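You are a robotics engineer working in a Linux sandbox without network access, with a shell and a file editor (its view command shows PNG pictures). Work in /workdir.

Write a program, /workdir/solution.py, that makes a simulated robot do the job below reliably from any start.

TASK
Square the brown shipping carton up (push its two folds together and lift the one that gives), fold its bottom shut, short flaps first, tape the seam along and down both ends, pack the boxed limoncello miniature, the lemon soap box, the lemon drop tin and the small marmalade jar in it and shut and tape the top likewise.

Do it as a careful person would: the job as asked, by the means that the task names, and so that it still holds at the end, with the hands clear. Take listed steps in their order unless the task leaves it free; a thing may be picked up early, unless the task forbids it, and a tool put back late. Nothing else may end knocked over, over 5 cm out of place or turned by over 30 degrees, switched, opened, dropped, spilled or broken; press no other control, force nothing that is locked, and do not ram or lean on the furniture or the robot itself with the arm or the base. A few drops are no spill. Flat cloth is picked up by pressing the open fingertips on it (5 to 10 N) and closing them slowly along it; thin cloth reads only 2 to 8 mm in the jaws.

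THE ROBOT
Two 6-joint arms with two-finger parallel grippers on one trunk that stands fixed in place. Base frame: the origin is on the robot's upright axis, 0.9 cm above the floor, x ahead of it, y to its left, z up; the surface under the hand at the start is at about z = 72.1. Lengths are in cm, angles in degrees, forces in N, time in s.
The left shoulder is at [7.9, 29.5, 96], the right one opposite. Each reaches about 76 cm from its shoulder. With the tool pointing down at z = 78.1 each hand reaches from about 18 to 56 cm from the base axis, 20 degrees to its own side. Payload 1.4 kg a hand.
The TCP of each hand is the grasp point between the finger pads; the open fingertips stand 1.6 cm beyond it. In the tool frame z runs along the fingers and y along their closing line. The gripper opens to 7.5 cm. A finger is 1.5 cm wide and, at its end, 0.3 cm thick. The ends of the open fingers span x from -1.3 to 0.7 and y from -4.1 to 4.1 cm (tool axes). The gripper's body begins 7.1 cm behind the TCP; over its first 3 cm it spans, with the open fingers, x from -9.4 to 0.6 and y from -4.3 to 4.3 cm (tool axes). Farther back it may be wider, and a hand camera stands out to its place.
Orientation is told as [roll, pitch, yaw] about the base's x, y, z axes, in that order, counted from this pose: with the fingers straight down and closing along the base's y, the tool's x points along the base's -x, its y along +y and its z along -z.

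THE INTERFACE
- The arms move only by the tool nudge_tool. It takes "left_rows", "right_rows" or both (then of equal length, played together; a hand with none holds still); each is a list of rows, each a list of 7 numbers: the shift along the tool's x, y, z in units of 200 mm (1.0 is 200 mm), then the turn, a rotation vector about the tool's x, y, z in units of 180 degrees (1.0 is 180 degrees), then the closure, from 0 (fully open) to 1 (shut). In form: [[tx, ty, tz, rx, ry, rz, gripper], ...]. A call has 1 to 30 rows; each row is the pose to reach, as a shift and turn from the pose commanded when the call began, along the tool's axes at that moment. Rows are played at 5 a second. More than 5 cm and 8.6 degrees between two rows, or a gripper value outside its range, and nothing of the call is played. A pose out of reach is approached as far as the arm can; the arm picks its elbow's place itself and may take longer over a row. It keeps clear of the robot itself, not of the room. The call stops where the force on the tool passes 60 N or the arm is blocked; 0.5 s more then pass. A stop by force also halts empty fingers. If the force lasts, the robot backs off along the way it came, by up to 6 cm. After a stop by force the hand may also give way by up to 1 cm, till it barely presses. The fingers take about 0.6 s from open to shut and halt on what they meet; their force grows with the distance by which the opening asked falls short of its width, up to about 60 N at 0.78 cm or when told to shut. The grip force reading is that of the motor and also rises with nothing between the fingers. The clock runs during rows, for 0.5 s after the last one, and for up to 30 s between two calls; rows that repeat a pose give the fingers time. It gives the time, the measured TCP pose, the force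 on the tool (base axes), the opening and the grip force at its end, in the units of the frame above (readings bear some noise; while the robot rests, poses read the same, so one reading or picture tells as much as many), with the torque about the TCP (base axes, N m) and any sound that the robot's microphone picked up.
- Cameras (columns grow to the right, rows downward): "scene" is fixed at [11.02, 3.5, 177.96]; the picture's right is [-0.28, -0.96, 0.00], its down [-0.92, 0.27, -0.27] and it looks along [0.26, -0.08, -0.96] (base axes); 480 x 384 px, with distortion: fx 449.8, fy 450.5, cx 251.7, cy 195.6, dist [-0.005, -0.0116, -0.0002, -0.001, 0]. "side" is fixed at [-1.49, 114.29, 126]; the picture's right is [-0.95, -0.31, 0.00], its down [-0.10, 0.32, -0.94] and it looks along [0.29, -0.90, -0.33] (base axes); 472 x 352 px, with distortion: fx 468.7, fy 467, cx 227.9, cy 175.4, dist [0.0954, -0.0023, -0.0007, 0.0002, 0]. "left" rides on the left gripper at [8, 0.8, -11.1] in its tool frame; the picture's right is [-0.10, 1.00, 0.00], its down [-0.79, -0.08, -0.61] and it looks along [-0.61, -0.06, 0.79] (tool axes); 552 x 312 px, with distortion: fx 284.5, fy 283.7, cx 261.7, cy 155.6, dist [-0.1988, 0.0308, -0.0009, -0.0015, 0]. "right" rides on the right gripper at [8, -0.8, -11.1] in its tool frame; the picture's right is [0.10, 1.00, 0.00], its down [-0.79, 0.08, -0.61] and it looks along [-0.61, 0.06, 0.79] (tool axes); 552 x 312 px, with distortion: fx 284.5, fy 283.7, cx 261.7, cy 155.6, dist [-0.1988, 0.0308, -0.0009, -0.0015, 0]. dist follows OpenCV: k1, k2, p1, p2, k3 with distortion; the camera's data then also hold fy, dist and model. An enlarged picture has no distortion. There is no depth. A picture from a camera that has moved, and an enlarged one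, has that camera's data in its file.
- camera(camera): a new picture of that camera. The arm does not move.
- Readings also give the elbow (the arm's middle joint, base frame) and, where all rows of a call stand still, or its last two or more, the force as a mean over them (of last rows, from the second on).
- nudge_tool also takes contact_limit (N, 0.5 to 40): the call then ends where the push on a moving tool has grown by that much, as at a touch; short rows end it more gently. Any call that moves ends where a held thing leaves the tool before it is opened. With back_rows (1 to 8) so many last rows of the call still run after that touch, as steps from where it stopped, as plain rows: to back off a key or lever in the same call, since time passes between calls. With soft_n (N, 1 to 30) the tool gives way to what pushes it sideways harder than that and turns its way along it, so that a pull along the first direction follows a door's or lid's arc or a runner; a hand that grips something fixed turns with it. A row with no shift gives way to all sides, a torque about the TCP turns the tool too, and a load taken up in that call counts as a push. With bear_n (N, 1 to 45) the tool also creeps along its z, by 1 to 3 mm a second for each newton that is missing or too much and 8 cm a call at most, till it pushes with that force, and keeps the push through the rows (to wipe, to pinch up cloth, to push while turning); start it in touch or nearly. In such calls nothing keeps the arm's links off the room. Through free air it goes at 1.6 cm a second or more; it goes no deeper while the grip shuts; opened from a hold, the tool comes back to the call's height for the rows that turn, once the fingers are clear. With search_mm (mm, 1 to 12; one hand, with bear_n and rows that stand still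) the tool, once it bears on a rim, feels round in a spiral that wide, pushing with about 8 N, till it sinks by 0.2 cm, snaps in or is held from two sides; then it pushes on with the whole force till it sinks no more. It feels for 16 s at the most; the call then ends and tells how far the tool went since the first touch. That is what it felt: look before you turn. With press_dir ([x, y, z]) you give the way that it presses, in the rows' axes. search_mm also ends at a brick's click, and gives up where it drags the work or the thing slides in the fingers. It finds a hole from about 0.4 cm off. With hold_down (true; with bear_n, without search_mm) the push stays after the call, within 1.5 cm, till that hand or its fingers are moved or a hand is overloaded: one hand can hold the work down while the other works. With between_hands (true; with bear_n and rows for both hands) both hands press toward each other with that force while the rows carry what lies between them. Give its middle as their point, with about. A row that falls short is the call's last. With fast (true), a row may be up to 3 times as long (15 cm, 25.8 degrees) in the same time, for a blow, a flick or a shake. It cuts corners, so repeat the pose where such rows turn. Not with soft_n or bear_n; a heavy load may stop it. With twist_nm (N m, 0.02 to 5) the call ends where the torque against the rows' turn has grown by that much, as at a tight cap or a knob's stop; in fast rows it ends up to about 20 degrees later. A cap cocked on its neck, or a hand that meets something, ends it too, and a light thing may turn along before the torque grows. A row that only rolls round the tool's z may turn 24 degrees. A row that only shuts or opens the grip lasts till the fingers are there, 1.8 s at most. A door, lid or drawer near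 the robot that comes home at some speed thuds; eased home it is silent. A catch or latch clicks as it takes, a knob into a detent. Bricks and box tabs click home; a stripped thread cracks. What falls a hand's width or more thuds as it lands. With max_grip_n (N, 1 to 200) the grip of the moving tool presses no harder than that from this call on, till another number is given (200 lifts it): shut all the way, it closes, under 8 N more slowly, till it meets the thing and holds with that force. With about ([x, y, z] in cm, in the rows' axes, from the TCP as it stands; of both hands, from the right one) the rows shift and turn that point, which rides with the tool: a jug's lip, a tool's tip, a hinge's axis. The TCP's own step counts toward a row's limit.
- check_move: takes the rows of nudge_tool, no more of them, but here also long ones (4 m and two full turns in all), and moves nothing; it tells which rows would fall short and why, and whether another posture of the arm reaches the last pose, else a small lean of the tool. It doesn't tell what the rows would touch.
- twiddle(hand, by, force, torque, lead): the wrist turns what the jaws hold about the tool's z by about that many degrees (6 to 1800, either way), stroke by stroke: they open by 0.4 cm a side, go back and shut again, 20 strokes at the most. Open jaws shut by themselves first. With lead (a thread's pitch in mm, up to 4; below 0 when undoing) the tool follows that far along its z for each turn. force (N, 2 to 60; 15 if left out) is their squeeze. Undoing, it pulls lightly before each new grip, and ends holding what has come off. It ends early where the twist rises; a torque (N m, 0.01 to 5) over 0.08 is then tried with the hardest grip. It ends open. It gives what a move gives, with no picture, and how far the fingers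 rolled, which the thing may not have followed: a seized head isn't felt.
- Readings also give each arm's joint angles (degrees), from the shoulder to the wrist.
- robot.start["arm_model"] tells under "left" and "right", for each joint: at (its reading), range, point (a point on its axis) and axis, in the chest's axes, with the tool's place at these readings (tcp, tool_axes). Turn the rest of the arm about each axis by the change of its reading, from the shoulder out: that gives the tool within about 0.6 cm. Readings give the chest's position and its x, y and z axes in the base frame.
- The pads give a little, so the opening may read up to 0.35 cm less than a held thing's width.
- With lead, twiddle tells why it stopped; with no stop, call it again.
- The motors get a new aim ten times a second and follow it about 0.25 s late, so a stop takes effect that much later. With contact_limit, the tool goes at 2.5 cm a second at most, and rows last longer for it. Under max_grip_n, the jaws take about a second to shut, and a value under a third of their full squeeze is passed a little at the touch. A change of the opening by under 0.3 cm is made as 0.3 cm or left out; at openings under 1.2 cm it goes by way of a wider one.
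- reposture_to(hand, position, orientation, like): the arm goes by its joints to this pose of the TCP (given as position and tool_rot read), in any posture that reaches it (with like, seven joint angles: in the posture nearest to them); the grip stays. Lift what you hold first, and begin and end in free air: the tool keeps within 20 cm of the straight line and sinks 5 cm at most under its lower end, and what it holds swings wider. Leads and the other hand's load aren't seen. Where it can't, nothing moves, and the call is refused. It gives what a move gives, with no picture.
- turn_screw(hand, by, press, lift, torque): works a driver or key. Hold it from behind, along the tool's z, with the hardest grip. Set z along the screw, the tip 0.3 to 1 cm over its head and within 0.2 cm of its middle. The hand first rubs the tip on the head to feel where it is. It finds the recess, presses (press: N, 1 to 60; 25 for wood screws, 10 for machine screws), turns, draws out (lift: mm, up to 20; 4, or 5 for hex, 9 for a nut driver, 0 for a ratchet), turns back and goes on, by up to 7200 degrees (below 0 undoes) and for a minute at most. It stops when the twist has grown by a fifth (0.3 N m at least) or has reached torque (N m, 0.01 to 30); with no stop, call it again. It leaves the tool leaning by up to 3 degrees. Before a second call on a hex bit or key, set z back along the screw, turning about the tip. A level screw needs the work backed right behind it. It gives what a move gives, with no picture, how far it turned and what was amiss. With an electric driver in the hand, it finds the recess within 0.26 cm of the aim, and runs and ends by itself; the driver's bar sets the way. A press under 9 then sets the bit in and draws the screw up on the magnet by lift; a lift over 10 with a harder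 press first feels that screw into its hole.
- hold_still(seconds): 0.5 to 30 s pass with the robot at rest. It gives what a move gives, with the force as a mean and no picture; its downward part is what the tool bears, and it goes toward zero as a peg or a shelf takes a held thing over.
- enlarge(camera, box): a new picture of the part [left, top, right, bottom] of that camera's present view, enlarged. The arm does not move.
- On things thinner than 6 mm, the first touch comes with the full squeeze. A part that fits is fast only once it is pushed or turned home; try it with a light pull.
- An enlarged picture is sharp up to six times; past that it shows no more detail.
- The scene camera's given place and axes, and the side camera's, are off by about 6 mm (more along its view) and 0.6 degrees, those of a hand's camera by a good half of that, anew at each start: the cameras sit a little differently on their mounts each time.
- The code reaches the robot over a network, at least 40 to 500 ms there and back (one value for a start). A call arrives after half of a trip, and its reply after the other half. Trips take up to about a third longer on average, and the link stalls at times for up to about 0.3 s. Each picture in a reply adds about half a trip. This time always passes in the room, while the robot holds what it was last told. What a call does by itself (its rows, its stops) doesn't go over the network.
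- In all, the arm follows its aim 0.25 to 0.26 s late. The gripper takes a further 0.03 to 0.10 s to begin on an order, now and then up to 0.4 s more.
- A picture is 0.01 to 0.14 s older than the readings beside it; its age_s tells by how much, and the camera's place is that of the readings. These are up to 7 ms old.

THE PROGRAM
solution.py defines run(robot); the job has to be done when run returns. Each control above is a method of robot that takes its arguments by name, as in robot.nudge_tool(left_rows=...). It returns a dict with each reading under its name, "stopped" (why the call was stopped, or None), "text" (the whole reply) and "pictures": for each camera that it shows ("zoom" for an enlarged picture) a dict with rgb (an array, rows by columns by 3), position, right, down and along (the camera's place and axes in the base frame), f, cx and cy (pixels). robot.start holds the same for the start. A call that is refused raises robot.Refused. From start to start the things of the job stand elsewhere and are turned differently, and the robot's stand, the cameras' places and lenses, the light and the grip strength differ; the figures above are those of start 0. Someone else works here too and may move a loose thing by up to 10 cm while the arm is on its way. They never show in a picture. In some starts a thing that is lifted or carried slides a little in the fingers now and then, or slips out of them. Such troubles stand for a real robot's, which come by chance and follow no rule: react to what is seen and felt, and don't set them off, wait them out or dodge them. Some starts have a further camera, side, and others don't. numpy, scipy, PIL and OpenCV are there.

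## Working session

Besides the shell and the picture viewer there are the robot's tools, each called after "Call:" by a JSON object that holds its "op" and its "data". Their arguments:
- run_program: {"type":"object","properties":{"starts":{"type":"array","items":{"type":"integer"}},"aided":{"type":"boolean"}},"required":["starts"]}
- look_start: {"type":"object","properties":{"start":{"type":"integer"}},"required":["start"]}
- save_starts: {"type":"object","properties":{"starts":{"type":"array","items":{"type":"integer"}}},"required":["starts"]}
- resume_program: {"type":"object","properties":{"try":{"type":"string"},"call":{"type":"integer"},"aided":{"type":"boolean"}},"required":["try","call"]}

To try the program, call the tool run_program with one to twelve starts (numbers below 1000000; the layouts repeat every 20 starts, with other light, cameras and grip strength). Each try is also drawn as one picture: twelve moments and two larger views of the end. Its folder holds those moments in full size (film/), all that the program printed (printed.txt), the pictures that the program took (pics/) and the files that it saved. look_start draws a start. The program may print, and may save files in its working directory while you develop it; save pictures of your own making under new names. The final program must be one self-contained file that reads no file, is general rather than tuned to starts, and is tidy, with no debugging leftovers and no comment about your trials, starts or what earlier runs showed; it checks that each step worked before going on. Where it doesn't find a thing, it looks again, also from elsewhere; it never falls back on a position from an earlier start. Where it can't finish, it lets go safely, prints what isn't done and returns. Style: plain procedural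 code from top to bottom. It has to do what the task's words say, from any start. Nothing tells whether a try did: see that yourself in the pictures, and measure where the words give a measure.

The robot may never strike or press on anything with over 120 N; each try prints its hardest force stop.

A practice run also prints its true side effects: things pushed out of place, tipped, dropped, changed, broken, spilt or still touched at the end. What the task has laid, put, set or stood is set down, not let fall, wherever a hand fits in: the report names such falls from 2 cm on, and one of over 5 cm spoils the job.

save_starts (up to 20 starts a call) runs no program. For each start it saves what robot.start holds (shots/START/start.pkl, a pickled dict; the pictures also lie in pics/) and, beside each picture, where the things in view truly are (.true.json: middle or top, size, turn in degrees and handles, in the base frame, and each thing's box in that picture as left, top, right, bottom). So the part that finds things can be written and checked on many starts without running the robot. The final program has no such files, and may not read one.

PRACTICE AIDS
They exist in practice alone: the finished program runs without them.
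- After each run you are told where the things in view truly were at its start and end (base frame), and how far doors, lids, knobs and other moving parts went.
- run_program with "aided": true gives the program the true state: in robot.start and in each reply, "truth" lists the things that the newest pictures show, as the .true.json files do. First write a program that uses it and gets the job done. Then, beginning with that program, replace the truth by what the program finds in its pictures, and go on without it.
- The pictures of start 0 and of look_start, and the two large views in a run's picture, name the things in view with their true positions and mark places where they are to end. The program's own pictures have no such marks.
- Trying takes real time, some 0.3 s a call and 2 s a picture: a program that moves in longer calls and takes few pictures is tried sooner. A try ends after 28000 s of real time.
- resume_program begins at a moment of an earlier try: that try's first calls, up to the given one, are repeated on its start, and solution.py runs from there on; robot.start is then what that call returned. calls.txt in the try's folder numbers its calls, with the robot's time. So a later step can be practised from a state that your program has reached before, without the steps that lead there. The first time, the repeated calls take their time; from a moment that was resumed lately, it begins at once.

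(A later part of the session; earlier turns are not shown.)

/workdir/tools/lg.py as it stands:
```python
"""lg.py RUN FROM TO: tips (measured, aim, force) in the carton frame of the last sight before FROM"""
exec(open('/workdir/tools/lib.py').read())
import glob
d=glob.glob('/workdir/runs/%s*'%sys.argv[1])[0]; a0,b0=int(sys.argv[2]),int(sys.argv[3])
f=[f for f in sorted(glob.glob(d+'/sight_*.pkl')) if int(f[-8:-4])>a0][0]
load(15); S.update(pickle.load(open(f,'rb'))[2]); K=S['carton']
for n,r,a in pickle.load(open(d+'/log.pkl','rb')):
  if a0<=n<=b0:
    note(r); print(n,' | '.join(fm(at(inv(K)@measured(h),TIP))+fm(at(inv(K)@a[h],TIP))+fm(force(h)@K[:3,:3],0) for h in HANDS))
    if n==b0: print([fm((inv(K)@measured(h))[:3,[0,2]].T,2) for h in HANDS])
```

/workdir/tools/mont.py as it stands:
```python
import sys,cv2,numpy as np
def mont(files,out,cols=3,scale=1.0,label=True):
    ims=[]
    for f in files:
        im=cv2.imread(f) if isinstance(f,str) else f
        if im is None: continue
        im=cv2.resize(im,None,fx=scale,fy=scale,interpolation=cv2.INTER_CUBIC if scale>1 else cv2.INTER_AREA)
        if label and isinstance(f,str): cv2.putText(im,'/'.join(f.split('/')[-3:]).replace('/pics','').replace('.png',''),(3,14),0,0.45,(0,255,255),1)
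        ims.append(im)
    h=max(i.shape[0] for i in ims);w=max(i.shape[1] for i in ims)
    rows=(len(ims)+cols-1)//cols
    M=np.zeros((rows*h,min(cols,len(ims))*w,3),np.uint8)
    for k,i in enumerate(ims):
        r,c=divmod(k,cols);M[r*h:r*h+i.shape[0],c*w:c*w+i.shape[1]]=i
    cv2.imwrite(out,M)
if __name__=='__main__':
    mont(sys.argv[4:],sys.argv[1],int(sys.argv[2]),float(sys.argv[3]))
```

Call:
{"op": "run_program", "data": {"starts": [0,2,7,9], "aided": true}}

```text
start 0: the program ran to its end; ended at 1771 s after 1044 calls; force stops 0; side effects: none; picture: runs/095_start0/film.png
truly, at the start (base frame, cm): brown shipping carton middle [35.2, -8.7, 72.3], turned -103.0 degrees; boxed limoncello miniature middle [48.3, 17.9, 74.9], turned -18.0 degrees; brown shipping carton inside top [30.9, -7.7, 80.0], turned -103.0 degrees; lemon soap box middle [45.3, 10.3, 74.5], turned -18.0 degrees; lemon drop tin middle [47.3, 29.1, 74.5], turned -21.0 degrees; small marmalade jar middle [56.5, 25.5, 75.1], turned -21.0 degrees; brown shipping carton left wall middle [36.0, -5.3, 72.9], turned to 2.0 degrees (shut 90.0, open 0.0); brown shipping carton left bottom flap middle [27.8, -3.3, 72.9], turned to 0.0 degrees (shut 90.0, open 0.0); brown shipping carton front bottom flap middle [26.6, -6.6, 72.3], turned to 0.0 degrees (shut 90.0, open 0.0); brown shipping carton left top flap middle [44.3, -7.3, 72.9], turned to 0.0 degrees (shut 90.0, open 0.0); brown shipping carton front top flap middle [43.9, -10.8, 72.3], turned to 0.0 degrees (shut 90.0, open 0.0); brown shipping carton back wall middle [31.7, -23.3, 73.2], turned to 178.0 degrees (shut 90.0, open 0.0); brown shipping carton back bottom flap middle [23.1, -21.2, 73.2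], turned to 0.0 degrees (shut 90.0, open 0.0); brown shipping carton back top flap middle [40.4, -25.3, 73.2], turned to 0.0 degrees (shut 90.0, open 0.0); order board middle [48.9, 19.7, 72.5], turned -21.0 degrees; carton leaflet middle [69.5, -27.1, 85.4], turned -97.0 degrees
truly, at the end (base frame, cm): brown shipping carton middle [49.8, -6.4, 77.3], turned -43.0 degrees; boxed limoncello miniature middle [44.6, -4.6, 74.7], turned -43.0 degrees; brown shipping carton inside top [44.6, -12.0, 72.9], turned -43.0 degrees; lemon soap box middle [38.9, -8.5, 74.3], turned 139.0 degrees; lemon drop tin middle [38.7, -7.0, 77.4], turned -34.0 degrees; small marmalade jar middle [44.0, -13.4, 74.6], turned -162.0 degrees
truly, parts that move: brown shipping carton left wall turns from 90 (shut) to 0 (open) degrees: 2 at the start, 2 to 135 on the way, 88.2 at the end; brown shipping carton left bottom flap turns from 90 (shut) to 0 (open) degrees: 0 at the start, -0.9 to 152.5 on the way, 89.7 at the end; brown shipping carton front bottom flap turns from 90 (shut) to 0 (open) degrees: 0 at the start, -2.8 to 90.3 on the way, 90 at the end; brown shipping carton left top flap turns from 90 (shut) to 0 (open) degrees: 0 at the start, -55 to 107.7 on the way, 90 at the end; brown shipping carton front top flap turns from 90 (shut) to 0 (open) degrees: 0 at the start, 0 to 90.3 on the way, 90.3 at the end; brown shipping carton back wall turns from 90 (shut) to 0 (open) degrees: 178 at the start, 45 to 178 on the way, 91.8 at the end; brown shipping carton back bottom flap turns from 90 (shut) to 0 (open) degrees: 0 at the start, -2.4 to 90.3 on the way, 90 at the end; brown shipping carton back top flap turns from 90 (shut) to 0 (open) degrees: 0 at the start, -6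 to 90.3 on the way, 90.2 at the end
[ WARN:0@939.577] global loadsave.cpp:1063 imwrite_ Unsupported depth image for selected encoder is fallbacked to CV_8U.
The carton is packed, and taped at both ends.

start 2: the program ran to its end; ended at 1570 s after 642 calls; force stops 0; side effects: none; picture: runs/095_start2/film.png
truly, at the start (base frame, cm): brown shipping carton middle [34.8, -30.2, 72.5], turned -95.0 degrees; boxed limoncello miniature middle [58.3, -7.5, 75.1], turned 59.0 degrees; brown shipping carton inside top [30.3, -29.8, 80.2], turned -95.0 degrees; lemon soap box middle [64.9, -11.9, 74.7], turned 59.0 degrees; lemon drop tin middle [47.7, -5.9, 74.6], turned 56.0 degrees; small marmalade jar middle [52.9, 1.8, 75.1], turned 56.0 degrees; brown shipping carton back wall middle [33.5, -45.1, 73.4], turned to 178.0 degrees (shut 90.0, open 0.0); brown shipping carton back bottom flap middle [24.6, -44.3, 73.4], turned to 0.0 degrees (shut 90.0, open 0.0); brown shipping carton back top flap middle [42.3, -45.9, 73.4], turned to 0.0 degrees (shut 90.0, open 0.0); brown shipping carton left wall middle [35.1, -26.7, 73.2], turned to 2.0 degrees (shut 90.0, open 0.0); brown shipping carton front bottom flap middle [25.9, -29.4, 72.5], turned to 0.0 degrees (shut 90.0, open 0.0); brown shipping carton front top flap middle [43.6, -30.9, 72.5], turned to 0.0 degrees (shut 90.0, open 0.0); brown shipping carton left bottom flap middle [26.6, -25.9, 73.2], turned to 0.0 degrees (shut 90.0, open 0.0); brown shipping carton left top flap middle [43.5, -27.4, 73.2], turned to 0.0 degrees (shut 90.0, open 0.0); blue tape gun middle [34.9, -72.0, 75.3], turned -5.0 degrees; order board middle [56.8, -6.4, 72.7], turned 56.0 degrees
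truly, at the end (base frame, cm): brown shipping carton middle [50.7, -27.0, 77.6], turned -81.0 degrees; boxed limoncello miniature middle [47.6, -4.9, 75.1], turned 63.0 degrees; brown shipping carton inside top [43.1, -28.2, 73.1], turned -81.0 degrees; lemon soap box middle [64.9, -11.8, 74.7], turned 59.0 degrees; lemon drop tin middle [37.3, 4.6, 73.9], turned 62.0 degrees; small marmalade jar middle [52.9, 1.9, 75.1], turned 56.0 degrees; brown shipping carton back top flap middle [35.6, -30.0, 86.5], turned to -0.6 degrees (shut 90.0, open 0.0); brown shipping carton right top flap middle [45.3, -41.3, 85.7], turned to -27.7 degrees (shut 90.0, open 0.0); brown shipping carton front top flap middle [50.7, -27.0, 86.5], turned to -0.6 degrees (shut 90.0, open 0.0); brown shipping carton back wall middle [35.6, -30.0, 77.6], turned to 92.6 degrees (shut 90.0, open 0.0); brown shipping carton left top flap middle [41.0, -15.7, 85.6], turned to -27.9 degrees (shut 90.0, open 0.0); brown shipping carton right wall middle [44.9, -39.5, 77.6], turned to 87.4 degrees (shut 90.0, open 0.0)
truly, parts that move: brown shipping carton back wall turns from 90 (shut) to 0 (open) degrees: 178 at the start, 45 to 178 on the way, 92.6 at the end; brown shipping carton back bottom flap turns from 90 (shut) to 0 (open) degrees: 0 at the start, -2.8 to 90.3 on the way, 90.2 at the end; brown shipping carton back top flap turns from 90 (shut) to 0 (open) degrees: 0 at the start, -2.3 to 1.9 on the way, -0.6 at the end; brown shipping carton left wall turns from 90 (shut) to 0 (open) degrees: 2 at the start, 2 to 135 on the way, 87.4 at the end; brown shipping carton front bottom flap turns from 90 (shut) to 0 (open) degrees: 0 at the start, -2.6 to 90.3 on the way, 90.1 at the end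; brown shipping carton front top flap turns from 90 (shut) to 0 (open) degrees: 0 at the start, -1.8 to 3.3 on the way, -0.6 at the end; brown shipping carton left bottom flap turns from 90 (shut) to 0 (open) degrees: 0 at the start, -0.2 to 153.7 on the way, 89.9 at the end; brown shipping carton left top flap turns from 90 (shut) to 0 (open) degrees: 0 at the start, -54.9 to 2.4 on the way, -27.9 at the end
[ WARN:0@924.112] global loadsave.cpp:1063 imwrite_ Unsupported depth image for selected encoder is fallbacked to CV_8U.
Trouble: the limoncello is not to be seen
Trouble: the limoncello is not to be seen
Trouble: the limoncello is not to be seen
Trouble: the limoncello is not to be seen
Trouble: the limoncello is not to be seen
Not done: pack the goods, fold the top shut, tape the top, put the tape gun back

start 7: the program ran to its end; ended at 594 s after 279 calls; force stops 0; side effects: none; picture: runs/095_start7/film.png
truly, at the start (base frame, cm): brown shipping carton middle [44.1, -1.3, 73.7], turned -75.0 degrees; boxed limoncello miniature middle [42.2, 30.9, 76.2], turned 155.0 degrees; brown shipping carton inside top [39.8, -2.5, 81.4], turned -75.0 degrees; lemon soap box middle [46.1, 38.3, 75.8], turned 155.0 degrees; lemon drop tin middle [41.4, 19.6, 75.7], turned 152.0 degrees; small marmalade jar middle [33.2, 23.9, 76.3], turned 152.0 degrees; brown shipping carton left bottom flap middle [35.0, -0.1, 74.4], turned to 0.0 degrees (shut 90.0, open 0.0); order board middle [41.2, 29.1, 73.9], turned 152.0 degrees; brown shipping carton front bottom flap middle [35.5, -3.6, 73.7], turned to 0.0 degrees (shut 90.0, open 0.0); brown shipping carton left wall middle [43.2, 2.0, 74.4], turned to 2.0 degrees (shut 90.0, open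 0.0); brown shipping carton back bottom flap middle [39.4, -18.1, 74.6], turned to 0.0 degrees (shut 90.0, open 0.0); brown shipping carton left top flap middle [51.4, 4.2, 74.4], turned to 0.0 degrees (shut 90.0, open 0.0); brown shipping carton back wall middle [48.0, -15.8, 74.6], turned to 178.0 degrees (shut 90.0, open 0.0); brown shipping carton front top flap middle [52.7, 1.0, 73.7], turned to 0.0 degrees (shut 90.0, open 0.0); brown shipping carton back top flap middle [56.6, -13.5, 74.6], turned to 0.0 degrees (shut 90.0, open 0.0)
truly, at the end (base frame, cm): brown shipping carton middle [51.5, 7.1, 86.2], turned -78.0 degrees; boxed limoncello miniature middle [42.2, 30.9, 76.2], turned 155.0 degrees; brown shipping carton inside top [59.0, 8.7, 90.7], turned -78.0 degrees; lemon soap box middle [46.1, 38.3, 75.8], turned 155.0 degrees; lemon drop tin middle [41.4, 19.6, 75.7], turned 152.0 degrees; small marmalade jar middle [33.2, 23.9, 76.3], turned 152.0 degrees; brown shipping carton left bottom flap middle [57.0, 17.9, 94.7], turned to 0.4 degrees (shut 90.0, open 0.0)
truly, parts that move: brown shipping carton left bottom flap turns from 90 (shut) to 0 (open) degrees: 0 at the start, 0 to 0.5 on the way, 0.4 at the end; brown shipping carton front bottom flap turns from 90 (shut) to 0 (open) degrees: 0 at the start, -1.2 to 0.1 on the way, -1.2 at the end; brown shipping carton left wall turns from 90 (shut) to 0 (open) degrees: 2 at the start, 2 to 135 on the way, 83.7 at the end; brown shipping carton back bottom flap turns from 90 (shut) to 0 (open) degrees: 0 at the start, 0 to 0 on the way, -0 at the end; brown shipping carton left top flap turns from 90 (shut) to 0 (open) degrees: 0 at the start, 0 to 0 on the way, 0 at the end; brown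 shipping carton back wall turns from 90 (shut) to 0 (open) degrees: 178 at the start, 45 to 178 on the way, 103.1 at the end; brown shipping carton front top flap turns from 90 (shut) to 0 (open) degrees: 0 at the start, 0 to 1.5 on the way, 1.5 at the end; brown shipping carton back top flap turns from 90 (shut) to 0 (open) degrees: 0 at the start, 0 to 1.4 on the way, 1.4 at the end
Trouble: the carton is not to be seen
Trouble: the carton is not to be seen
Not done: square the carton, fold the bottom shut, tape the bottom, pack the goods, fold the top shut, tape the top, put the tape gun back

start 9: the program ran to its end; ended at 1841 s after 944 calls; force stops 0; side effects: none; picture: runs/095_start9/film.png
truly, at the start (base frame, cm): boxed limoncello miniature middle [40.3, 16.9, 74.7], turned -107.0 degrees; brown shipping carton inside top [27.4, -15.9, 79.9], turned -11.0 degrees; lemon soap box middle [31.9, 20.0, 74.3], turned -107.0 degrees; lemon drop tin middle [52.3, 17.7, 74.4], turned -110.0 degrees; small marmalade jar middle [48.9, 8.5, 75.0], turned -110.0 degrees; terracotta tile middle [38.5, 60.7, 72.5], turned -95.0 degrees; brown shipping carton left wall middle [24.9, -10.9, 72.9], turned to 2.0 degrees (shut 90.0, open 0.0); brown shipping carton left top flap middle [26.5, -2.6, 72.9], turned to 0.0 degrees (shut 90.0, open 0.0); brown shipping carton left bottom flap middle [23.2, -19.2, 72.9], turned to 0.0 degrees (shut 90.0, open 0.0); brown shipping carton front top flap middle [30.0, -2.9, 72.2], turned to 0.0 degrees (shut 90.0, open 0.0); brown shipping carton front bottom flap middle [26.6, -20.3, 72.2], turned to 0.0 degrees (shut 90.0, open 0.0); brown shipping carton back wall middle [43.0, -14.5, 73.1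], turned to 178.0 degrees (shut 90.0, open 0.0); brown shipping carton back top flap middle [44.7, -5.8, 73.1], turned to 0.0 degrees (shut 90.0, open 0.0); folded blue t-shirt middle [57.8, 58.2, 77.2], turned -95.0 degrees; brown shipping carton back bottom flap middle [41.3, -23.2, 73.1], turned to 0.0 degrees (shut 90.0, open 0.0); folded blue t-shirt middle [57.9, 57.7, 75.1], turned -93.0 degrees
truly, at the end (base frame, cm): brown shipping carton middle [47.8, -25.8, 77.3], turned -82.0 degrees; boxed limoncello miniature middle [44.7, -23.9, 74.6], turned 105.0 degrees; brown shipping carton inside top [40.2, -26.9, 72.8], turned -82.0 degrees; lemon soap box middle [38.1, -21.8, 74.2], turned 98.0 degrees; lemon drop tin middle [52.3, 17.7, 74.4], turned -110.0 degrees; small marmalade jar middle [42.2, -2.5, 74.7], turned -67.0 degrees; brown shipping carton back top flap middle [32.6, -28.7, 86.2], turned to -0.8 degrees (shut 90.0, open 0.0); brown shipping carton right top flap middle [42.2, -39.9, 85.4], turned to -25.1 degrees (shut 90.0, open 0.0); brown shipping carton front top flap middle [47.8, -25.8, 86.2], turned to 0.5 degrees (shut 90.0, open 0.0); brown shipping carton back wall middle [32.7, -28.7, 77.3], turned to 92.6 degrees (shut 90.0, open 0.0); brown shipping carton right wall middle [41.9, -38.3, 77.3], turned to 87.4 degrees (shut 90.0, open 0.0); brown shipping carton left top flap middle [38.3, -14.5, 85.4], turned to -26.7 degrees (shut 90.0, open 0.0)
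truly, parts that move: brown shipping carton left wall turns from 90 (shut) to 0 (open) degrees: 2 at the start, 2 to 135 on the way, 87.4 at the end; brown shipping carton left top flap turns from 90 (shut) to 0 (open) degrees: 0 at the start, -53.5 to 0.4 on the way, -26.7 at the end; brown shipping carton left bottom flap turns from 90 (shut) to 0 (open) degrees: 0 at the start, -0.7 to 155.8 on the way, 89.8 at the end; brown shipping carton front top flap turns from 90 (shut) to 0 (open) degrees: 0 at the start, -1.4 to 7.5 on the way, 0.5 at the end; brown shipping carton front bottom flap turns from 90 (shut) to 0 (open) degrees: 0 at the start, -5.2 to 90.3 on the way, 90.2 at the end; brown shipping carton back wall turns from 90 (shut) to 0 (open) degrees: 178 at the start, 45 to 178 on the way, 92.6 at the end; brown shipping carton back top flap turns from 90 (shut) to 0 (open) degrees: 0 at the start, -2.3 to 6.8 on the way, -0.8 at the end; brown shipping carton back bottom flap turns from 90 (shut) to 0 (open) degrees: 0 at the start, -5.4 to 90.3 on the way, 90.2 at the end
[ WARN:0@1082.256] global loadsave.cpp:1063 imwrite_ Unsupported depth image for selected encoder is fallbacked to CV_8U.
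Trouble: the jar is not to be seen
Trouble: the jar is not to be seen
Trouble: the jar is not to be seen
Trouble: the jar is not to be seen
Trouble: the jar is not to be seen
Not done: pack the goods, fold the top shut, tape the top, put the tape gun back
```

```bash
cd /workdir; cut -c1-170 runs/095_start7/log.txt; echo; sed -n '/CHECKPOINT 4/,$p' runs/095_start9/log.txt | cut -c1-150 | head -48; echo; sed -n '/CHECKPOINT 4/,$p' runs/095_start2/log.txt | cut -c1-150 | head -28
```

```text
   seek gun right 0.72 (63.1 -36.5 73.4) 26 0.0 6
   squaring place (46 -14 -116) 7.8 room 3.1; now (45 -1 -75) -6.2
   squaring place (46 -14 -116) 7.8 room 3.1; now (48 -3 -91) 5.5
   calibrated on 19 of 19 tips 4 cost 49 table 73.30
   calibrated on 19 of 19 tips 4 cost 47 table 73.27
CHECKPOINT 1 call 89 clock 226.0
   squaring place (46 -12 -116) 7.8 room 3.6; now (47 -2 -90) 5.4
   check every row is in reach
   squaring place (46 -12 -116) 7.8 room 3.6; now (48 -4 -101) 5.4
   squaring place (46 -12 -116) 7.8 room 3.6; now (49 -5 -105) 6.5
   squaring place (46 -12 -116) 7.8 room 3.6; now (49 -5 -107) 6.6
   squaring place (46 -12 -116) 7.8 room 3.6; now (49 -6 -110) 6.6
   squaring place (46 -12 -116) 7.8 room 3.6; now (49 -6 -111) 6.6
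[256] push_folds: (48 -12 -111) a32  sh0.86 | a32 
Trouble: the carton is not to be seen
   FAILED [268] see_carton:1384 < overbend:1289 < square_up:1299
Trouble: the carton is not to be seen
   FAILED [278] see_carton:1384 < take_stock:2234
Not done: square the carton, fold the bottom shut, tape the bottom, pack the goods, fold the top shut, tape the top, put the tape gun back

CHECKPOINT 4 call 518 clock 925.1
[532] lay_carton: (46 -14 -55) a87  sh0.76 | a87 
[547] carry r 0.8 2-8 to (44 -14 -55): (44 -14 -55) a88  sh0.64 | a87 
[566] pair (4 4 6) 13/13: (44 -14 -55) a88 (-26 -25) sh0.68 | a88 lt=-27 rt=-25
[584] carry r 2.3 0-9 to (41 -26 -80): (40 -26 -80) a88  sh0.70 | a87 
[585] pack_thing: (40 -26 -80) a88  sh0.70 | a87 
   limoncello right take -1.9 put -2.8 pitch -18
   limoncello left take 1.9 put 2.1 pitch 12
   limoncello right take 1.0 put 1.6 pitch -24
   close limoncello 0.70 (0.0 0.4) 0
   grip 3.66/4 at l (-0.74 -0.09 0.90)(-0 -0 -0) gap 3.65 at l (-0.73 0.07 0.96)(0 -1 1)
[628] pack_thing: (40 -26 -80) a88  sh0.71 | a87 
   limoncello right take 1.8 put -0.1 pitch -12
   close limoncello 0.65 (0.0 0.2) 0
   grip 3.66/4 at r (-0.41 -0.11 0.76)(-0 -1 0) gap 3.66 at r (0.17 0.12 1.11)(2 -1 -1)
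   true limoncello (43.9 -23.2 71.8) in carton (-2.4 -4.8 -3.9) tilt 3 age 0
[676] pack_thing: (40 -26 -80) a88  sh0.71 | a87 
   soap box right take 1.4 put -1.7 pitch -24
   soap box left take 2.0 put 2.0 pitch 12
   soap box right take 1.4 put 1.5 pitch -24
   close soap box 0.78 (-0.2 0.3) 0
   [711] stopped in row 1 (left hand): the held thing left the tool; the commanded pose is now the measured one
   grip 4.87/6 at l (0.97 0.04 0.63)(0 0 1) gap 4.87 at l (-0.73 -0.19 0.68)(-1 1 0)
[726] pack_thing: (40 -26 -80) a88  sh0.71 | a87 
   soap box right take 1.8 put 0.6 pitch 18
   close soap box 0.80 (-0.3 0.0) 0
   grip 4.87/6 at r (0.60 -0.25 0.94)(2 0 -0) gap 4.87 at r (-0.83 -0.02 1.13)(-2 -1 5)
   true soap box (37.9 -20.8 72.2) in carton (-5.7 -4.4 1.6) tilt 0 age 0
[780] pack_thing: (40 -26 -80) a88  sh0.72 | a87 
   jar right take 1.0 put 0.5 pitch -12
   close jar 0.74 (-0.3 0.4) 3
   grip 5.82/14 at r (-0.17 0.41 1.68)(1 -1 3)    [790] heard: thud | stopped in row 8 (right hand): the held thing left the tool; the commanded pose 
   seek jar scene 0.52 (42.2 -1.4 71.4) 120 0.0 1
   seek jar right 0.50 (42.1 -1.2 71.4) 1 0.0 1
   seek jar right 0.52 (45.9 -1.1 71.4) 89 0.0 9
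   seek jar right 0.47 (42.6 -1.4 71.4) 14 0.0 1
   seek jar left 0.54 (41.9 -1.3 71.4) 114 0.0 1
   seek jar left 0.54 (41.8 -1.6 71.4) 114 0.0 1
   seek jar left 0.55 (45.4 -2.5 71.4) 89 0.0 9
Trouble: the jar is not to be seen
   FAILED [816] seek:1039 < see_thing:1044 < find_fallen:2157 < pack_thing:2182 < pack_goods:2197
[824] take_stock: (40 -26 -80) a87 (1 -25 -1 -27) sh0.74 | a87 bt=-1 ft=0 lt=-27 rt=-25
[825] pack_thing: (40 -26 -80) a88  sh0.73 | a87 
   seek jar scene 0.51 (42.1 -1.4 71.4) 120 0.0 1
   seek jar right 0.50 (42.1 -1.2 71.4) -6 0.0 1
   seek jar right 0.52 (45.9 -1.1 71.4) 89 0.0 9
   seek jar right 0.47 (42.6 -1.4 71.4) -3 0.0 1
   seek jar left 0.54 (41.9 -1.3 71.4) 114 0.0 1

CHECKPOINT 4 call 391 clock 785.3
[405] lay_carton: (41 -23 -54) a87  sh0.68 | a87 
[422] carry r -0.1 3-9 to (39 -25 -69): (39 -25 -69) a87  sh0.57 WIDE10 | a87 
[441] pair (4 5 5) 13/13: (40 -25 -68) a87 (-28 -27) sh0.76 | a87 lt=-28 rt=-28
[459] carry r 2.3 0-9 to (43 -28 -80): (43 -28 -80) a87  sh0.79 | a87 
[460] pack_thing: (43 -28 -80) a87  sh0.80 | a87 
   limoncello right take -3.3 put -2.6 pitch -18
   limoncello left take -403.1 put 2.1 pitch 12
   limoncello right take -1.6 put 1.0 pitch -30
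   draw limoncello right (-4.0 2.0)
[466] pack_thing: (43 -28 -80) a87  sh0.80 | a87 
   limoncello right take -5.7 put -0.1 pitch -12
   limoncello left take -2.8 put 1.0 pitch -30
   limoncello right take -5.7 put 2.0 pitch -12
   draw limoncello right (-2.0 -4.0)
[472] pack_thing: (43 -28 -80) a87  sh0.79 | a87 
   limoncello right take -6.1 put -4.2 pitch -36
   limoncello left take -6.3 put 1.9 pitch -18
   limoncello right take -5.8 put 1.0 pitch -30
   draw limoncello right (-8.0 8.0)
[479] pack_thing: (43 -28 -80) a87  sh0.79 | a87 
   limoncello right take -6.4 put -4.2 pitch -36
   limoncello left take -5.1 put 1.9 pitch -18
   limoncello right take -5.9 put 1.0 pitch -30
   draw limoncello right (-9.0 8.0)
[486] pack_thing: (43 -28 -80) a87  sh0.80 | a87 
   seek limoncello scene 0.62 (50.6 -6.4 73.0) 63 0.0 1
   limoncello right take -4.0 put -4.2 pitch -36
```

```bash
cd /workdir && cat src/spot.py
```

```text
# ---------------------------------------------------------------- knowing things by their looks

GOODS = {'limoncello': vec(11.4, 3.8, 3.8), 'soap box': vec(7.9, 5.0, 3.0), 'tin': vec(5.6, 5.6, 3.0), 'jar': vec(5.2, 5.2, 4.1)}
SQUARE, ROUND = CUBE[::2, :2], np.array([toward(a)[:2] for a in range(0, 360, 15)])
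GREY, WOOD, CARD, WHITE, INK = (150, 150, 150), (195, 160, 120), (180, 140, 95), (235, 232, 220), (160, 165, 190)
SHEET_SLOPE = rot((1, 0, 0), 62)


def prism(colour, shape, x, y, length, width, *heights):
    return colour, np.array([(x + a * length / 2, y + b * width / 2, z) for a, b in shape for z in heights])


def lemon(x, y, z, size):
    leaves = [((75, 125, 65), *leaf) for leaf in ((-1, 1, 1, 0.55), (-1.13, -0.13, 0.55, 0.9), (0.43, 0.7, 0.9, 0.55), (0.6, 0.3, 0.35, 0.75))]
    return [prism(colour, ROUND, x + size * a, y + size * b, size * length, size * width, z)
            for colour, a, b, length, width in leaves + [((228, 202, 60), 0, 0, 1.15, 1.6)]]


def faces(name, shape, sides, rim, border, motif, words):
    """How one of the goods may look: with its label up, with that lost in glare, upside down, and on its side."""
    length, width, z = GOODS[name]
    body = prism(sides, shape, 0, 0, length, width, 0, z)
    label = [prism(WHITE, shape, 0, 0, length - 2 * border, width - 2 * border, z), prism(INK, SQUARE, *words, z), *lemon(*motif[:2], z, motif[2])]
    return [[body, prism(rim, shape, 0, 0, length, width, z), *label], [body, prism((255, 255, 255), shape, 0, 0, length - 0.4, width - 0.4, z)],
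            [body], [(sides, body[1][:, (0, 2, 1)] + (0, -z / 2, width / 2))]]


LOOKS = {  # the size of a search cell, and for each look the painted parts from below up
    'limoncello': (0.25, *faces('limoncello', SQUARE, (50, 62, 115), (70, 90, 165), 0.2, (-3.45, -0.15, 1), (1.45, 0, 6.1, 0.8))),
    'soap box': (0.25, *faces('soap box', SQUARE, (150, 128, 50), (232, 205, 80), 0.2, (-2.2, -0.2, 1.33), (1.05, 0, 4.2, 1.1))),
    'tin': (0.25, *faces('tin', ROUND, (48, 92, 55), (62, 128, 75), 0.56, (0.3, 0.43, 1), (0, -1.16, 2.7, 0.5))),
    'jar': (0.25, *faces('jar', ROUND, (175, 112, 45), (210, 172, 90), 0.6, (0.26, 0.4, 0.9), (0, -1, 2.4, 0.45))),
    'gun': (0.5, [prism((45, 80, 135), SQUARE, -12.3, -2.75, 13, 2.6, 1.6, 4.2), prism((120, 88, 62), ROUND, 9.2, -3.5, 1.8, 2.2, 1, 5),
                  prism((150, 92, 42), ROUND, 0, 0, 10.9, 10.9, 0.7, 5.5), prism((195, 120, 55), ROUND, 0, 0, 10.9, 10.9, 5.5),
                  prism((52, 90, 145), ROUND, 0, 0, 7.6, 7.6, 5.5), prism((45, 45, 48), ROUND, 10.6, -6.15, 2.4, 2.4, 1, 5.5)]),
    'flat carton': (1, [prism(CARD, SQUARE, 0, 0, LENGTH + WIDTH, HEIGHT + 2 * FLAP, 1), *lemon(1.4, -0.6, 1, 2.9),
                        prism((135, 112, 118), SQUARE, 10.2, 0.8, 12, 1.8, 1)]
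                    + [prism((70, 55, 40), SQUARE, -3.3, y, 0.6, FLAP, 1) for y in (-8.8, 8.8)]),
    'board': (1, [prism(WOOD, SQUARE, 0, 0, 19, 28, 0.85)]),
    'leaflet': (1, [(colour, points @ SHEET_SLOPE.T) for colour, points in [prism((175, 175, 170), SQUARE, 0, 15, 42, 30, 0)] + [
        prism((110, 88, 62), ROUND, x, y, 9.4, width, 0) for x in (-15, -5, 5, 15) for y, width in ((19, 10), (6.3, 7.5))]])}


def tints(rgb):
    return np.log(cv2.GaussianBlur(np.asarray(rgb, np.float32), (0, 0), 0.7) + 20) @ np.float32([[0.2, 1, 0], [0.2, -1, 1], [0.2, 0, -1]])


def likeness(image, seen, pattern, mask):
    """The correlation of a pattern with the seen part of an image, at each place."""
    pattern = (pattern - pattern[mask > 0].mean(0)) * mask[..., None]
    energy, count = (pattern ** 2).sum(-1), sum_over(seen, mask) + 1
    ours, theirs = np.dstack([sum_over(seen, pattern[..., c]) for c in range(3)]), sum_over(image, mask)
    common = sum(sum_over(image[..., c], pattern[..., c]) for c in range(3)) - (ours * theirs).sum(-1) / count
    spreads = sum_over(seen, energy) - (ours ** 2).sum(-1) / count, sum_over((image ** 2).sum(-1), mask) - (theirs ** 2).sum(-1) / count
    return common / np.sqrt((0.85 * spreads[0] + 0.25 * energy.sum()) * (spreads[1] + 0.05 * energy.sum()))


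def match(view, name, parts, middle, reach, cell, yaws, scales):
    """Paints a thing as the view would show it, and slides that over the view; gives the best likeness, its pose and the parts."""
    ground = WOOD if name in GOODS and middle[2] > S['table'] + 0.4 else GREY
    level, eye = middle + parts[-1][1][:, 2].mean() * UP, view['pose'][:3, 3]
    size = int(1.2 * max(np.linalg.norm(points, axis=1).max() for _, points in parts) / cell) + 5
    steps = np.arange(-size - int(reach / cell), size + int(reach / cell) + 1) * cell
    grid = level + np.stack(np.meshgrid(steps, steps, 0.0), -1)[:, :, 0]
    pixels = project(view, grid)[0]
    seen = (sample(view['hidden'], pixels, 1) == 0).astype(np.float32)
    soft = cv2.GaussianBlur(view['rgb'], (0, 0), 0.4 * cell * view['focal'][0] / np.linalg.norm(level - eye))
    image, best = tints(sample(soft, pixels, 128)) * seen[..., None], (-1, pose(middle), parts)
    for yaw in yaws:
        for scale in scales:
            pattern, mask = np.full((2 * size + 1, 2 * size + 1, 3), ground, np.uint8), np.zeros((2 * size + 1,) * 2, np.uint8)
            for colour, points in parts:
                rays = at(pose(middle, scale * rot(UP, yaw)), points) - eye
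                outline = cv2.convexHull((16 * (size + (eye + rays * (level - eye)[2] / rays[:, 2:] - level)[:, :2] / cell)).round().astype(np.int32))
                cv2.fillConvexPoly(pattern, outline, colour, cv2.LINE_8, 4)
                cv2.fillConvexPoly(mask, outline, 1, cv2.LINE_8, 4)
            mask = ndimage.distance_transform_edt(mask == 0) * cell <= 2.5 * LOOKS[name][0]
            score = likeness(image, seen, tints(pattern), mask.astype(np.float32)) * (np.linalg.norm(grid - level, axis=-1) <= reach)
            if score.max() > best[0]:
                best = score.max(), pose(grid.reshape(-1, 3)[score.argmax()] - level + middle, rot(UP, yaw)), parts
    return best


def spot(view, name, middles, reach, yaws=range(0, 360, 10)):
    """Seeks a thing round points of its support; gives how like it the best find is (1 at most), its pose and its look."""
    (cell, *looks), finds = LOOKS[name], []
    for parts, doubt in zip(looks, (0, 0.1, 0.12, 0.17)):
        G = max((match(view, name, parts, middle, reach, cell, yaws, [1]) for middle in middles), key=lambda find: find[0])[1]
        for step, scales in [(3, (0.95, 1, 1.05))] if name in GOODS else [(3, [1]), (0.8, [1])]:
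            score, G, _ = match(view, name, parts, G[:3, 3], 4 * cell, cell / 3, heading(G[:3, 0]) + step * np.arange(-3, 4), scales)
        finds.append((score - doubt, G, parts))
        if score - doubt > 0.68:
            break
    return max(finds, key=lambda find: find[0])
```

```bash
cd /workdir && ls runs/095_start9/pics/*.png | tail -9 | tr '\n' ' '; python3 tools/mont.py /tmp/a.png 3 0.9 $(ls runs/095_start9/pics/*.png | tail -8 | head -6); python3 tools/mont.py /tmp/b.png 3 0.9 $(ls runs/095_start2/pics/*.png | tail -8 | head -3) $(ls runs/095_start7/pics/*.png | tail -3)
```

```text
runs/095_start9/pics/973_zoom.png runs/095_start9/pics/974_zoom.png runs/095_start9/pics/977_right.png runs/095_start9/pics/980_right.png runs/095_start9/pics/983_right.png runs/095_start9/pics/987_left.png runs/095_start9/pics/990_left.png runs/095_start9/pics/993_left.png runs/095_start9/pics/995_scene.png 
```

View /tmp/a.png

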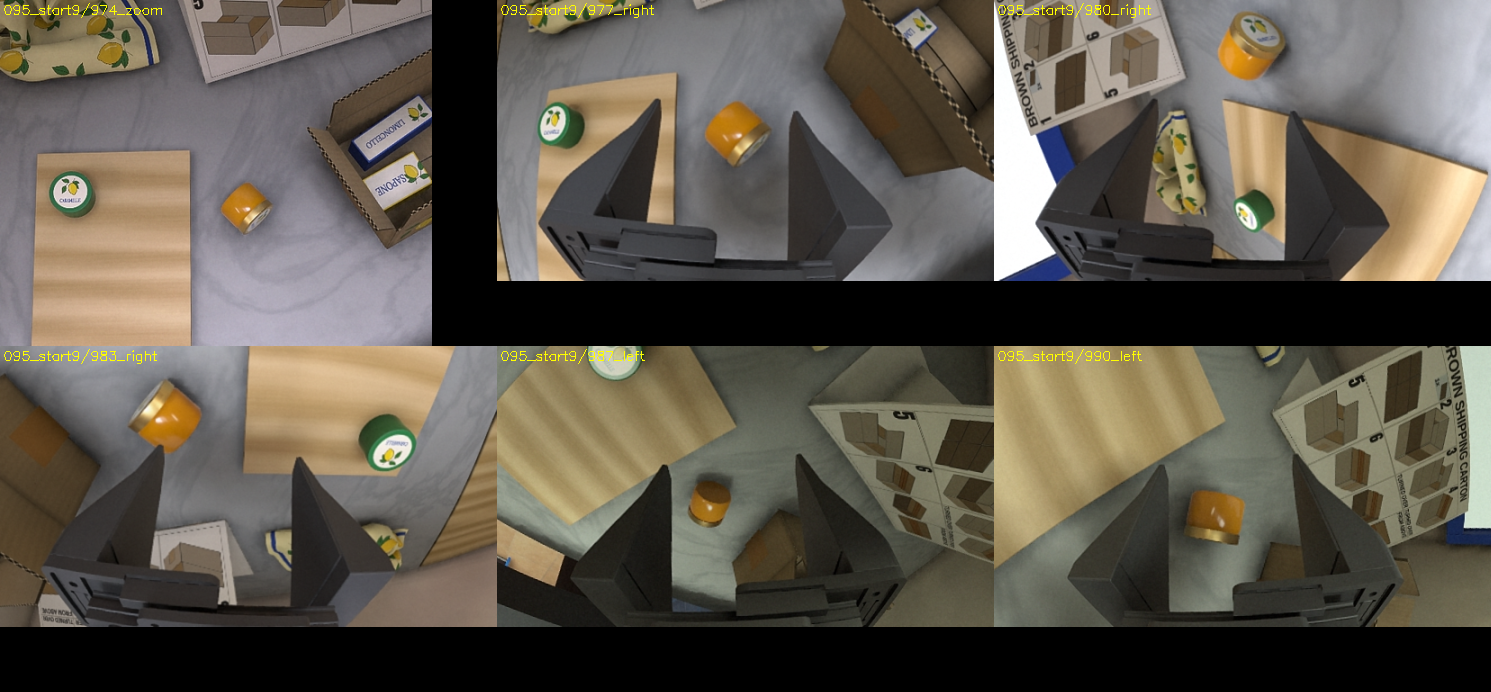

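View /tmp/b.png

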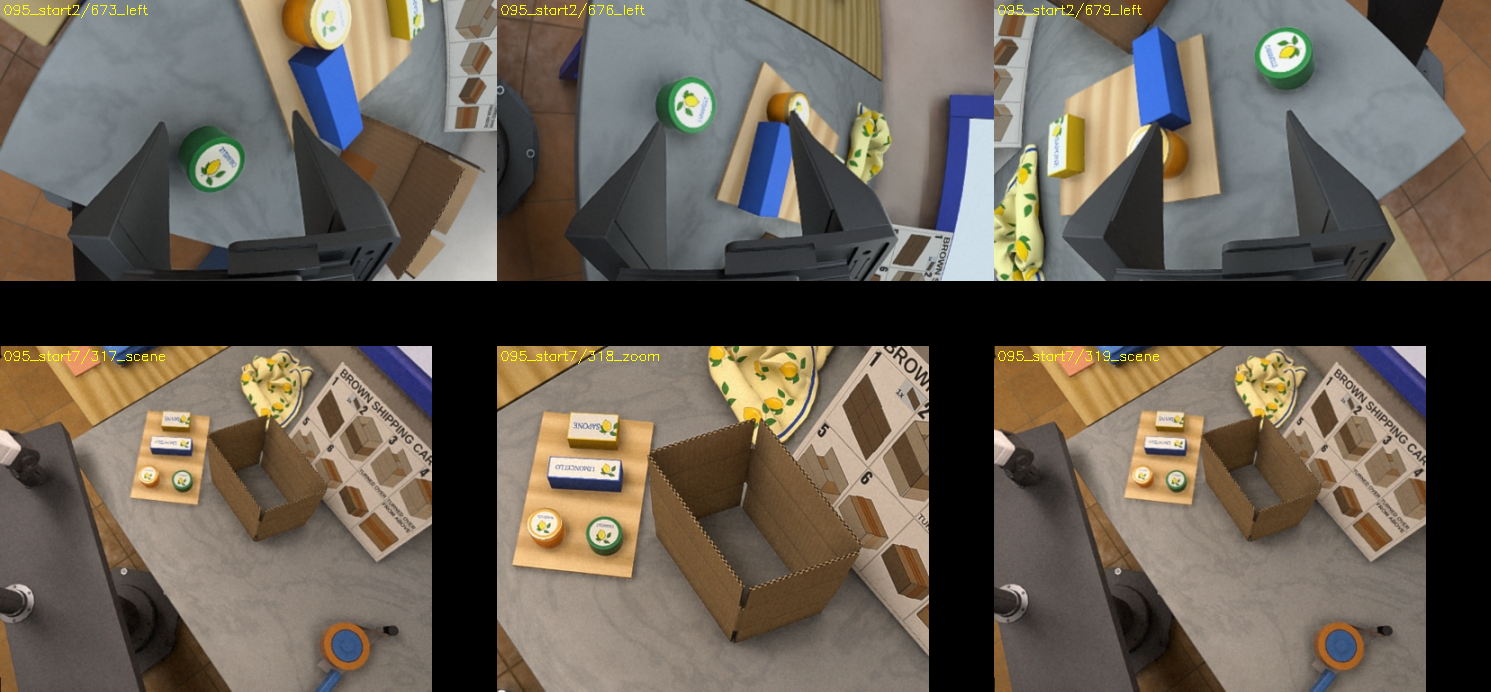

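```bash
cd /workdir && cat src/square.py; python3 tools/lg.py 095_start7 256 266 | cut -c1-200; ls runs/095_start7/film
```

```text
# ---------------------------------------------------------------- squaring the carton

FLAT_OUTLINE = outline((-LENGTH / 2, -HEIGHT / 2 - FLAP), (LENGTH / 2 + WIDTH, HEIGHT / 2 + FLAP))
PIN = vec(1, -10.8, 0.3)


def bench_frame():
    """The pose, on the bench, of the middle of the wall that the carton lies on."""
    C = S['carton'] @ pose((-WIDTH / 2 * math.cos(math.radians(S['angle'])), 0, 0))
    return pose(on_bench(C[:3, 3]), C[:3, :3])


def opened(C, angle):
    return C @ pose(fold_place(angle, WIDTH / 2) - (LENGTH / 2, 0, -BOARD)), angle, {}


def fold_place(angle, reach=WIDTH):
    """A point of the wall that rises as the carton opens."""
    return vec(LENGTH / 2 + reach * math.cos(math.radians(angle)), 0, reach * math.sin(math.radians(angle)))


def pushers(lean):
    """Hand rotations in which the flank of the closed fingers faces a fold, with their tips leaning so far along x."""
    return np.array([rot((1, 0, 0), spin) @ rot((0, -1, 0), lean) @ down(yaw) for spin in range(-30, 51, 5) for yaw in (90, -90)])


def rocked(T, C, degrees):
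    return turned(T, at(T, TIP), C[:3, 1], degrees)


def pinning():
    """Tool poses, as seen from the carton, that pin its lower flap."""
    return placed([PIN], slanted(range(0, 91, 10), (35, 45, 55), range(-105, 106, 15)))


def squaring_hands(C):
    """How well the hands can square the carton here, and their rotations: to stop the left fold, push the right one, pin a flap."""
    jobs = (('left', placed([(-11, -1, 0), (-13.2, -1, 0)], pushers(15)), (24, 0, -7), ()),
            ('right', placed([(25, -1, 0.5), (27.8, -1, 0), fold_place(45), fold_place(90)], pushers(-4)), (-24, 0, 0), ()),
            ('left', pinning(), (0, 0, 0), (28, 135)))
    merit, turns = [], []
    for hand, paths, push, angles in jobs:
        bonus = 8 * (utmost(hand, C @ paths[:, 0], (C[:3, :3] @ push, TIP))[1] - 1) if any(push) else 0
        boxes = boxes_but('carton') + [box for angle in angles for box in panels(*opened(C, angle)).values()]
        k, best = choose(hand, C @ paths, bonus - np.abs(paths[:, 0, 2, 0] + 0.3), 1.5, opening=0.1, boxes=boxes, touching=True, partner=False)
        merit.append(best)
        turns.append(paths[k, 0, :3, :3])
    return merit, turns


def squaring_place(now):
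    """The best place to square the carton at, and how much better it is than the present one."""
    places = np.vstack([now, grid_of(np.arange(38, 56, 2), np.arange(-34, 1, 2), np.arange(-134, -79, 6))])
    needed = np.vstack([FLAT_OUTLINE, (-13, -1, 0.5), (29, -2, 0.5), *[(-16, y, 5) for y in range(-12, 13, 4)]])
    room = room_for(bench_pose(places), needed, 5 + 0.9 * np.maximum(needed[:, 0] - LENGTH / 2, 0), 'carton')
    merit = np.minimum(room, 2.5) + 2 * np.minimum(room - 1, 0) - np.linalg.norm((places - (46, -15, -118)) / (4, 12, 12), axis=1)
    merit[0] -= 9 * (abs(now[2] + 107) > 32)
    tried = [(merit[k] + np.minimum(squaring_hands(bench_pose(places[k]))[0], 2).sum(), k) for k in [0, *np.argsort(-merit)[:60]]]
    if S.get('verbose'): print('   squaring place', fm(places[max(tried)[1]], 0), '%.1f room %.1f; now' % (max(tried)[0], room[max(tried)[1]]), fm(now, 0), '%.1f' % tried[0][0])  #dev
    return places[max(tried)[1]], max(tried)[0] - tried[0][0]


def slide_flat_carton(now, goal):
    """A fingertip of each hand presses on the flat carton, and they slide it to the goal, or to a station on a clear way there."""
    detours = np.random.default_rng(0).normal(size=(600, 3)) * np.linspace(0, 1, 600)[:, None]
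    stations = (now + goal) / 2 + detours * (6, 6, 12)
    ways = np.concatenate([np.linspace(now, stations, 8)[1:], np.linspace(stations, goal, 8)[1:-1]])
    room = room_for(bench_pose(ways), FLAT_OUTLINE, 14, 'carton')
    k = np.argmax(np.minimum(room, 1).sum(0) - 2 * np.linalg.norm(detours, axis=1) ** 0.5)
    way = bench_pose(np.linspace(now, goal if k == 0 and abs(goal[2] - now[2]) < 60 else stations[k], 7))
    spots, turns, paths, bonus = grid_of((-8, -2, 4, 10, 15), (-9, -3, 3, 9), 0.8), gripping(slanted(range(0, 360, 20), (10, 20, 30, 40, 50), range(0, 360, 20)), -UP), {}, {}
    for hand in HANDS:
        aside = SIDE[hand] * (spots - (3, 0, 0)) @ way[3, 1, :3]
        paths[hand] = np.concatenate([placed([at(C, p) for C in way], turns) for p in spots[aside > 3]])
        bonus[hand] = np.repeat(aside[aside > 3] / 8, len(turns)) - paths[hand][:, 0, 2, 2]
    paths = choose_pair(paths, bonus, 3, opening=0.1, touching=True, boxes=boxes_but('carton'))
    paths = {hand: path for hand, path in paths.items() if merits(hand, path[None], opening=0.1, touching=True, boxes=boxes_but('carton')) > 1}
    for hand in paths:
        travel(hand, eased(hand, shifted(paths[hand][0], 4 * UP)), 0.1)
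    move(speed=4, wait=2, **{hand: [path[0], pressing(hand, path[0], (-8 * UP, TIP))] for hand, path in paths.items()})
    pulls = {hand: 3 * unit(path[1, :3, 3] - path[0, :3, 3]) for hand, path in paths.items()}
    for k in (1, 2, 3, 4, 5, 6, 6, 6):
        move(speed=5, **{hand: pressing(hand, path[k], (pulls[hand] - 7 * UP, TIP)) for hand, path in paths.items()})
        pulls = {hand: np.clip(pulls[hand] + (path[k] - measured(hand))[:3, 3] * (1.2, 1.2, 0), -9, 9) for hand, path in paths.items()}
    move(speed=8, **{hand: [measured(hand), eased(hand, shifted(measured(hand), 5 * UP))] for hand in paths})
    note_carton(*opened(way[-1], FLAT_ANGLE))
    see_flat_carton(on_bench(S['carton'][:3, 3]), 22)


def place_flat_carton(tolerance):
    """Slides the flat carton till it lies about as well for squaring as it can."""
    for _ in range(6):
        C = bench_frame()
        now = vec(*C[:2, 3], wrap(heading(C[:3, 0]) + 110) - 110)
        goal, gain = squaring_place(now)
        if gain < tolerance:
            break
        slide_flat_carton(now, goal)


def tip_distance():
    return np.linalg.norm(at(measured('left'), TIP) - at(measured('right'), TIP))


def push_folds(newtons):
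    """The hands push the two folds together, rocking till they bear evenly on them, and the right one lifts its fold as it gives."""
    C = bench_frame()
    (stop, push, _), along = squaring_hands(C)[1], C[:3, 0]
    stop, start = C @ placed((-11.7, -1, 0), stop), C @ placed((27.8, -1, 0), push)
    travel('left', eased('left', shifted(stop, 4 * UP - 1.5 * along)), 0.1)
    move(speed=5, left=[shifted(stop, UP - 1.5 * along), shifted(stop, -1.5 * along), pressing('left', stop, (-3 * UP, TIP))])
    travel('right', eased('right', shifted(start, 4 * UP)), 0.1)
    move(speed=3, right=[start, shifted(start, -4 * along)])

    def squeeze(angle, strength=12, left=0, right=0):
        T = C @ placed(fold_place(angle) - (1.2, 1, 0.5), push)
        thrust = unit(at(stop, TIP) - at(T, TIP)) * strength
        move(speed=4, turn_speed=10, wait=2, left=pressing('left', rocked(stop, C, left), (-thrust * (1, 1, 0) - 7 * UP, TIP)),
             right=pressing('right', rocked(T, C, right), (thrust, TIP)))
        if S.get('verbose', 0) > 1: print('%d,%d,%d %.0f/%.0f d%.1f:%.1f' % (angle, left, right, -force('left') @ along, force('right') @ along, tip_distance(), true_carton()[1]), end=' | ')  #dev
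        return tip_distance()

    flat = squeeze(FLAT_ANGLE)
    for left, right in ((0, 0), (-6, 0), (6, 0), (-6, -3), (6, -3), (-6, 3), (6, 3), (0, 0)):
        squeeze(7, newtons, left, right)
    squeeze(20, 15)
    gave = squeeze(38) < flat - 1
    for angle in (54, 68, 82) if gave else (20, FLAT_ANGLE):
        squeeze(angle, 10)
    shot()  #dev
    move(speed=6, right=list(C @ placed([fold_place(65, 15), fold_place(40, 16), fold_place(20, 17.5)], push)) if gave else start,
         left=pressing('left', stop, (-3 * UP, TIP)))
    move(speed=8, left=[stop, eased('left', shifted(stop, 6 * UP - 2 * along))], right=eased('right', shifted(S['aim']['right'], 3 * UP)))
    note_carton(*opened(C, 30 if gave else FLAT_ANGLE))
    see_carton(spread=2.5, angle_spread=15)


def overbend():
    """With the lower flap pinned, pushes the walls so far past square that they spring back to square."""
    C, now = bench_frame(), S['angle']
    angles = np.r_[np.linspace(now - 12, 136, 9), 120, 100, 82]
    states = [opened(C, a) for a in np.maximum(angles, now)]
    points = [fold_place(a) - fold_place(max(a, 90), 2.2) + fold_place(0, 0) for a in angles]
    pushes = placed(points, gripping(slanted(range(90, 271, 15), (10, 20, 30, 40), range(0, 360, 15)), vec(-1, 0, 0)))
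    pair = choose_pair({'left': C @ pinning().repeat(len(angles), 1), 'right': C @ pushes}, {'left': 0, 'right': -pushes[:, 0, 0, 2]},
                       opening=0.1, touching=True, **surroundings(states, ['right', 'back']))
    pin, way = pair['left'][0], pair['right']
    thrusts = [C[:3, :3] @ rot((0, -1, 0), a) @ UP * np.clip(a - rest, 0, 54) / 6 for a, rest in zip(angles, np.repeat((now, 85), (9, 3)))]
    travel('left', pin @ pose((0, 0, -5)), 0.1)
    move(speed=4, left=[shifted(pin, 1.2 * UP), pin, pressing('left', pin, (-17 * UP, TIP))])
    travel('right', shifted(way[0], 2 * C[:3, 0]), 0.1)
    for part, wait in ((slice(9), 6), (slice(9, None), 0)):
        move(speed=7, wait=wait, right=[pressing('right', T, (thrust, TIP)) for T, thrust in zip(way[part], thrusts[part])],
             left=[pressing('left', pin, (-thrust * (1, 1, 0) - 17 * UP, TIP)) for thrust in thrusts[part]])
        if wait and S.get('verbose', 0) > 1: shot(); dbg('', 'right', TIP, C, ' '); true_carton('pushed')  #dev
    move(speed=6, left=[pin, pin @ pose((0, 0, -5))], right=shifted(way[-1], 4 * C[:3, 0] + 3 * UP))
    note_carton(*opened(C, 88))
    see_carton(spread=2, angle_spread=12)


def square_up():
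    for attempt in range(8):
        if S['angle'] < 10:
            place_flat_carton(1 + attempt)
        if S['angle'] < 22:
            push_folds(22 + attempt)
        elif S['angle'] < 86.5:
            overbend()
        else:
            return
    raise Failed('the carton does not stay square')
257 (-0.4 -14.6 -4.3)(-0.7 -14.6 -4.7)(0 0 2) | (40.2 -7.1 36.0)(40.2 -7.4 36.0)(-2 0 -1)
258 (1.1 -11.5 -7.8)(-4.0 -21.3 -17.2)(-1 -7 21) | (40.2 -7.1 36.0)(40.2 -7.4 36.0)(-1 -0 -1)
259 (1.1 -11.6 -7.8)(-4.0 -21.3 -17.2)(-2 -5 20) | (26.9 0.1 -4.9)(26.8 -0.0 -4.9)(1 1 2)
260 (1.5 -11.5 -7.7)(0.2 -20.7 -16.6)(-5 -4 19) | (1.3 -0.7 2.3)(0.9 -1.3 -0.5)(10 -5 10)
261 (1.5 -11.5 -7.7)(0.2 -20.7 -16.6)(-4 -5 20) | (1.3 -0.7 2.3)(0.9 -1.3 -0.5)(10 -4 10)
262 (1.0 -11.5 -7.9)(-4.0 -21.3 -17.2)(-1 -6 21) | (12.7 0.2 4.6)(12.8 -0.0 4.8)(-1 2 -0)
263 (-0.8 -14.9 -5.3)(-0.7 -14.6 -4.7)(0 2 -4) | (16.8 -0.0 7.5)(16.8 0.0 7.8)(0 0 -0)
264 (-36.3 -36.3 35.8)(-36.0 -36.5 36.0)(0 1 -1) | (16.9 -0.0 7.7)(16.8 0.0 7.8)(-1 -0 -0)
265 (-36.3 -36.3 35.8)(-36.0 -36.5 36.0)(1 2 -2) | (40.2 -7.4 35.6)(40.2 -7.4 36.0)(-0 0 0)
00_0s.png
01_18s.png
02_62s.png
03_98s.png
04_126s.png
05_168s.png
06_214s.png
07_273s.png
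08_341s.png
09_472s.png
10_571s.png
11_594s.png
```

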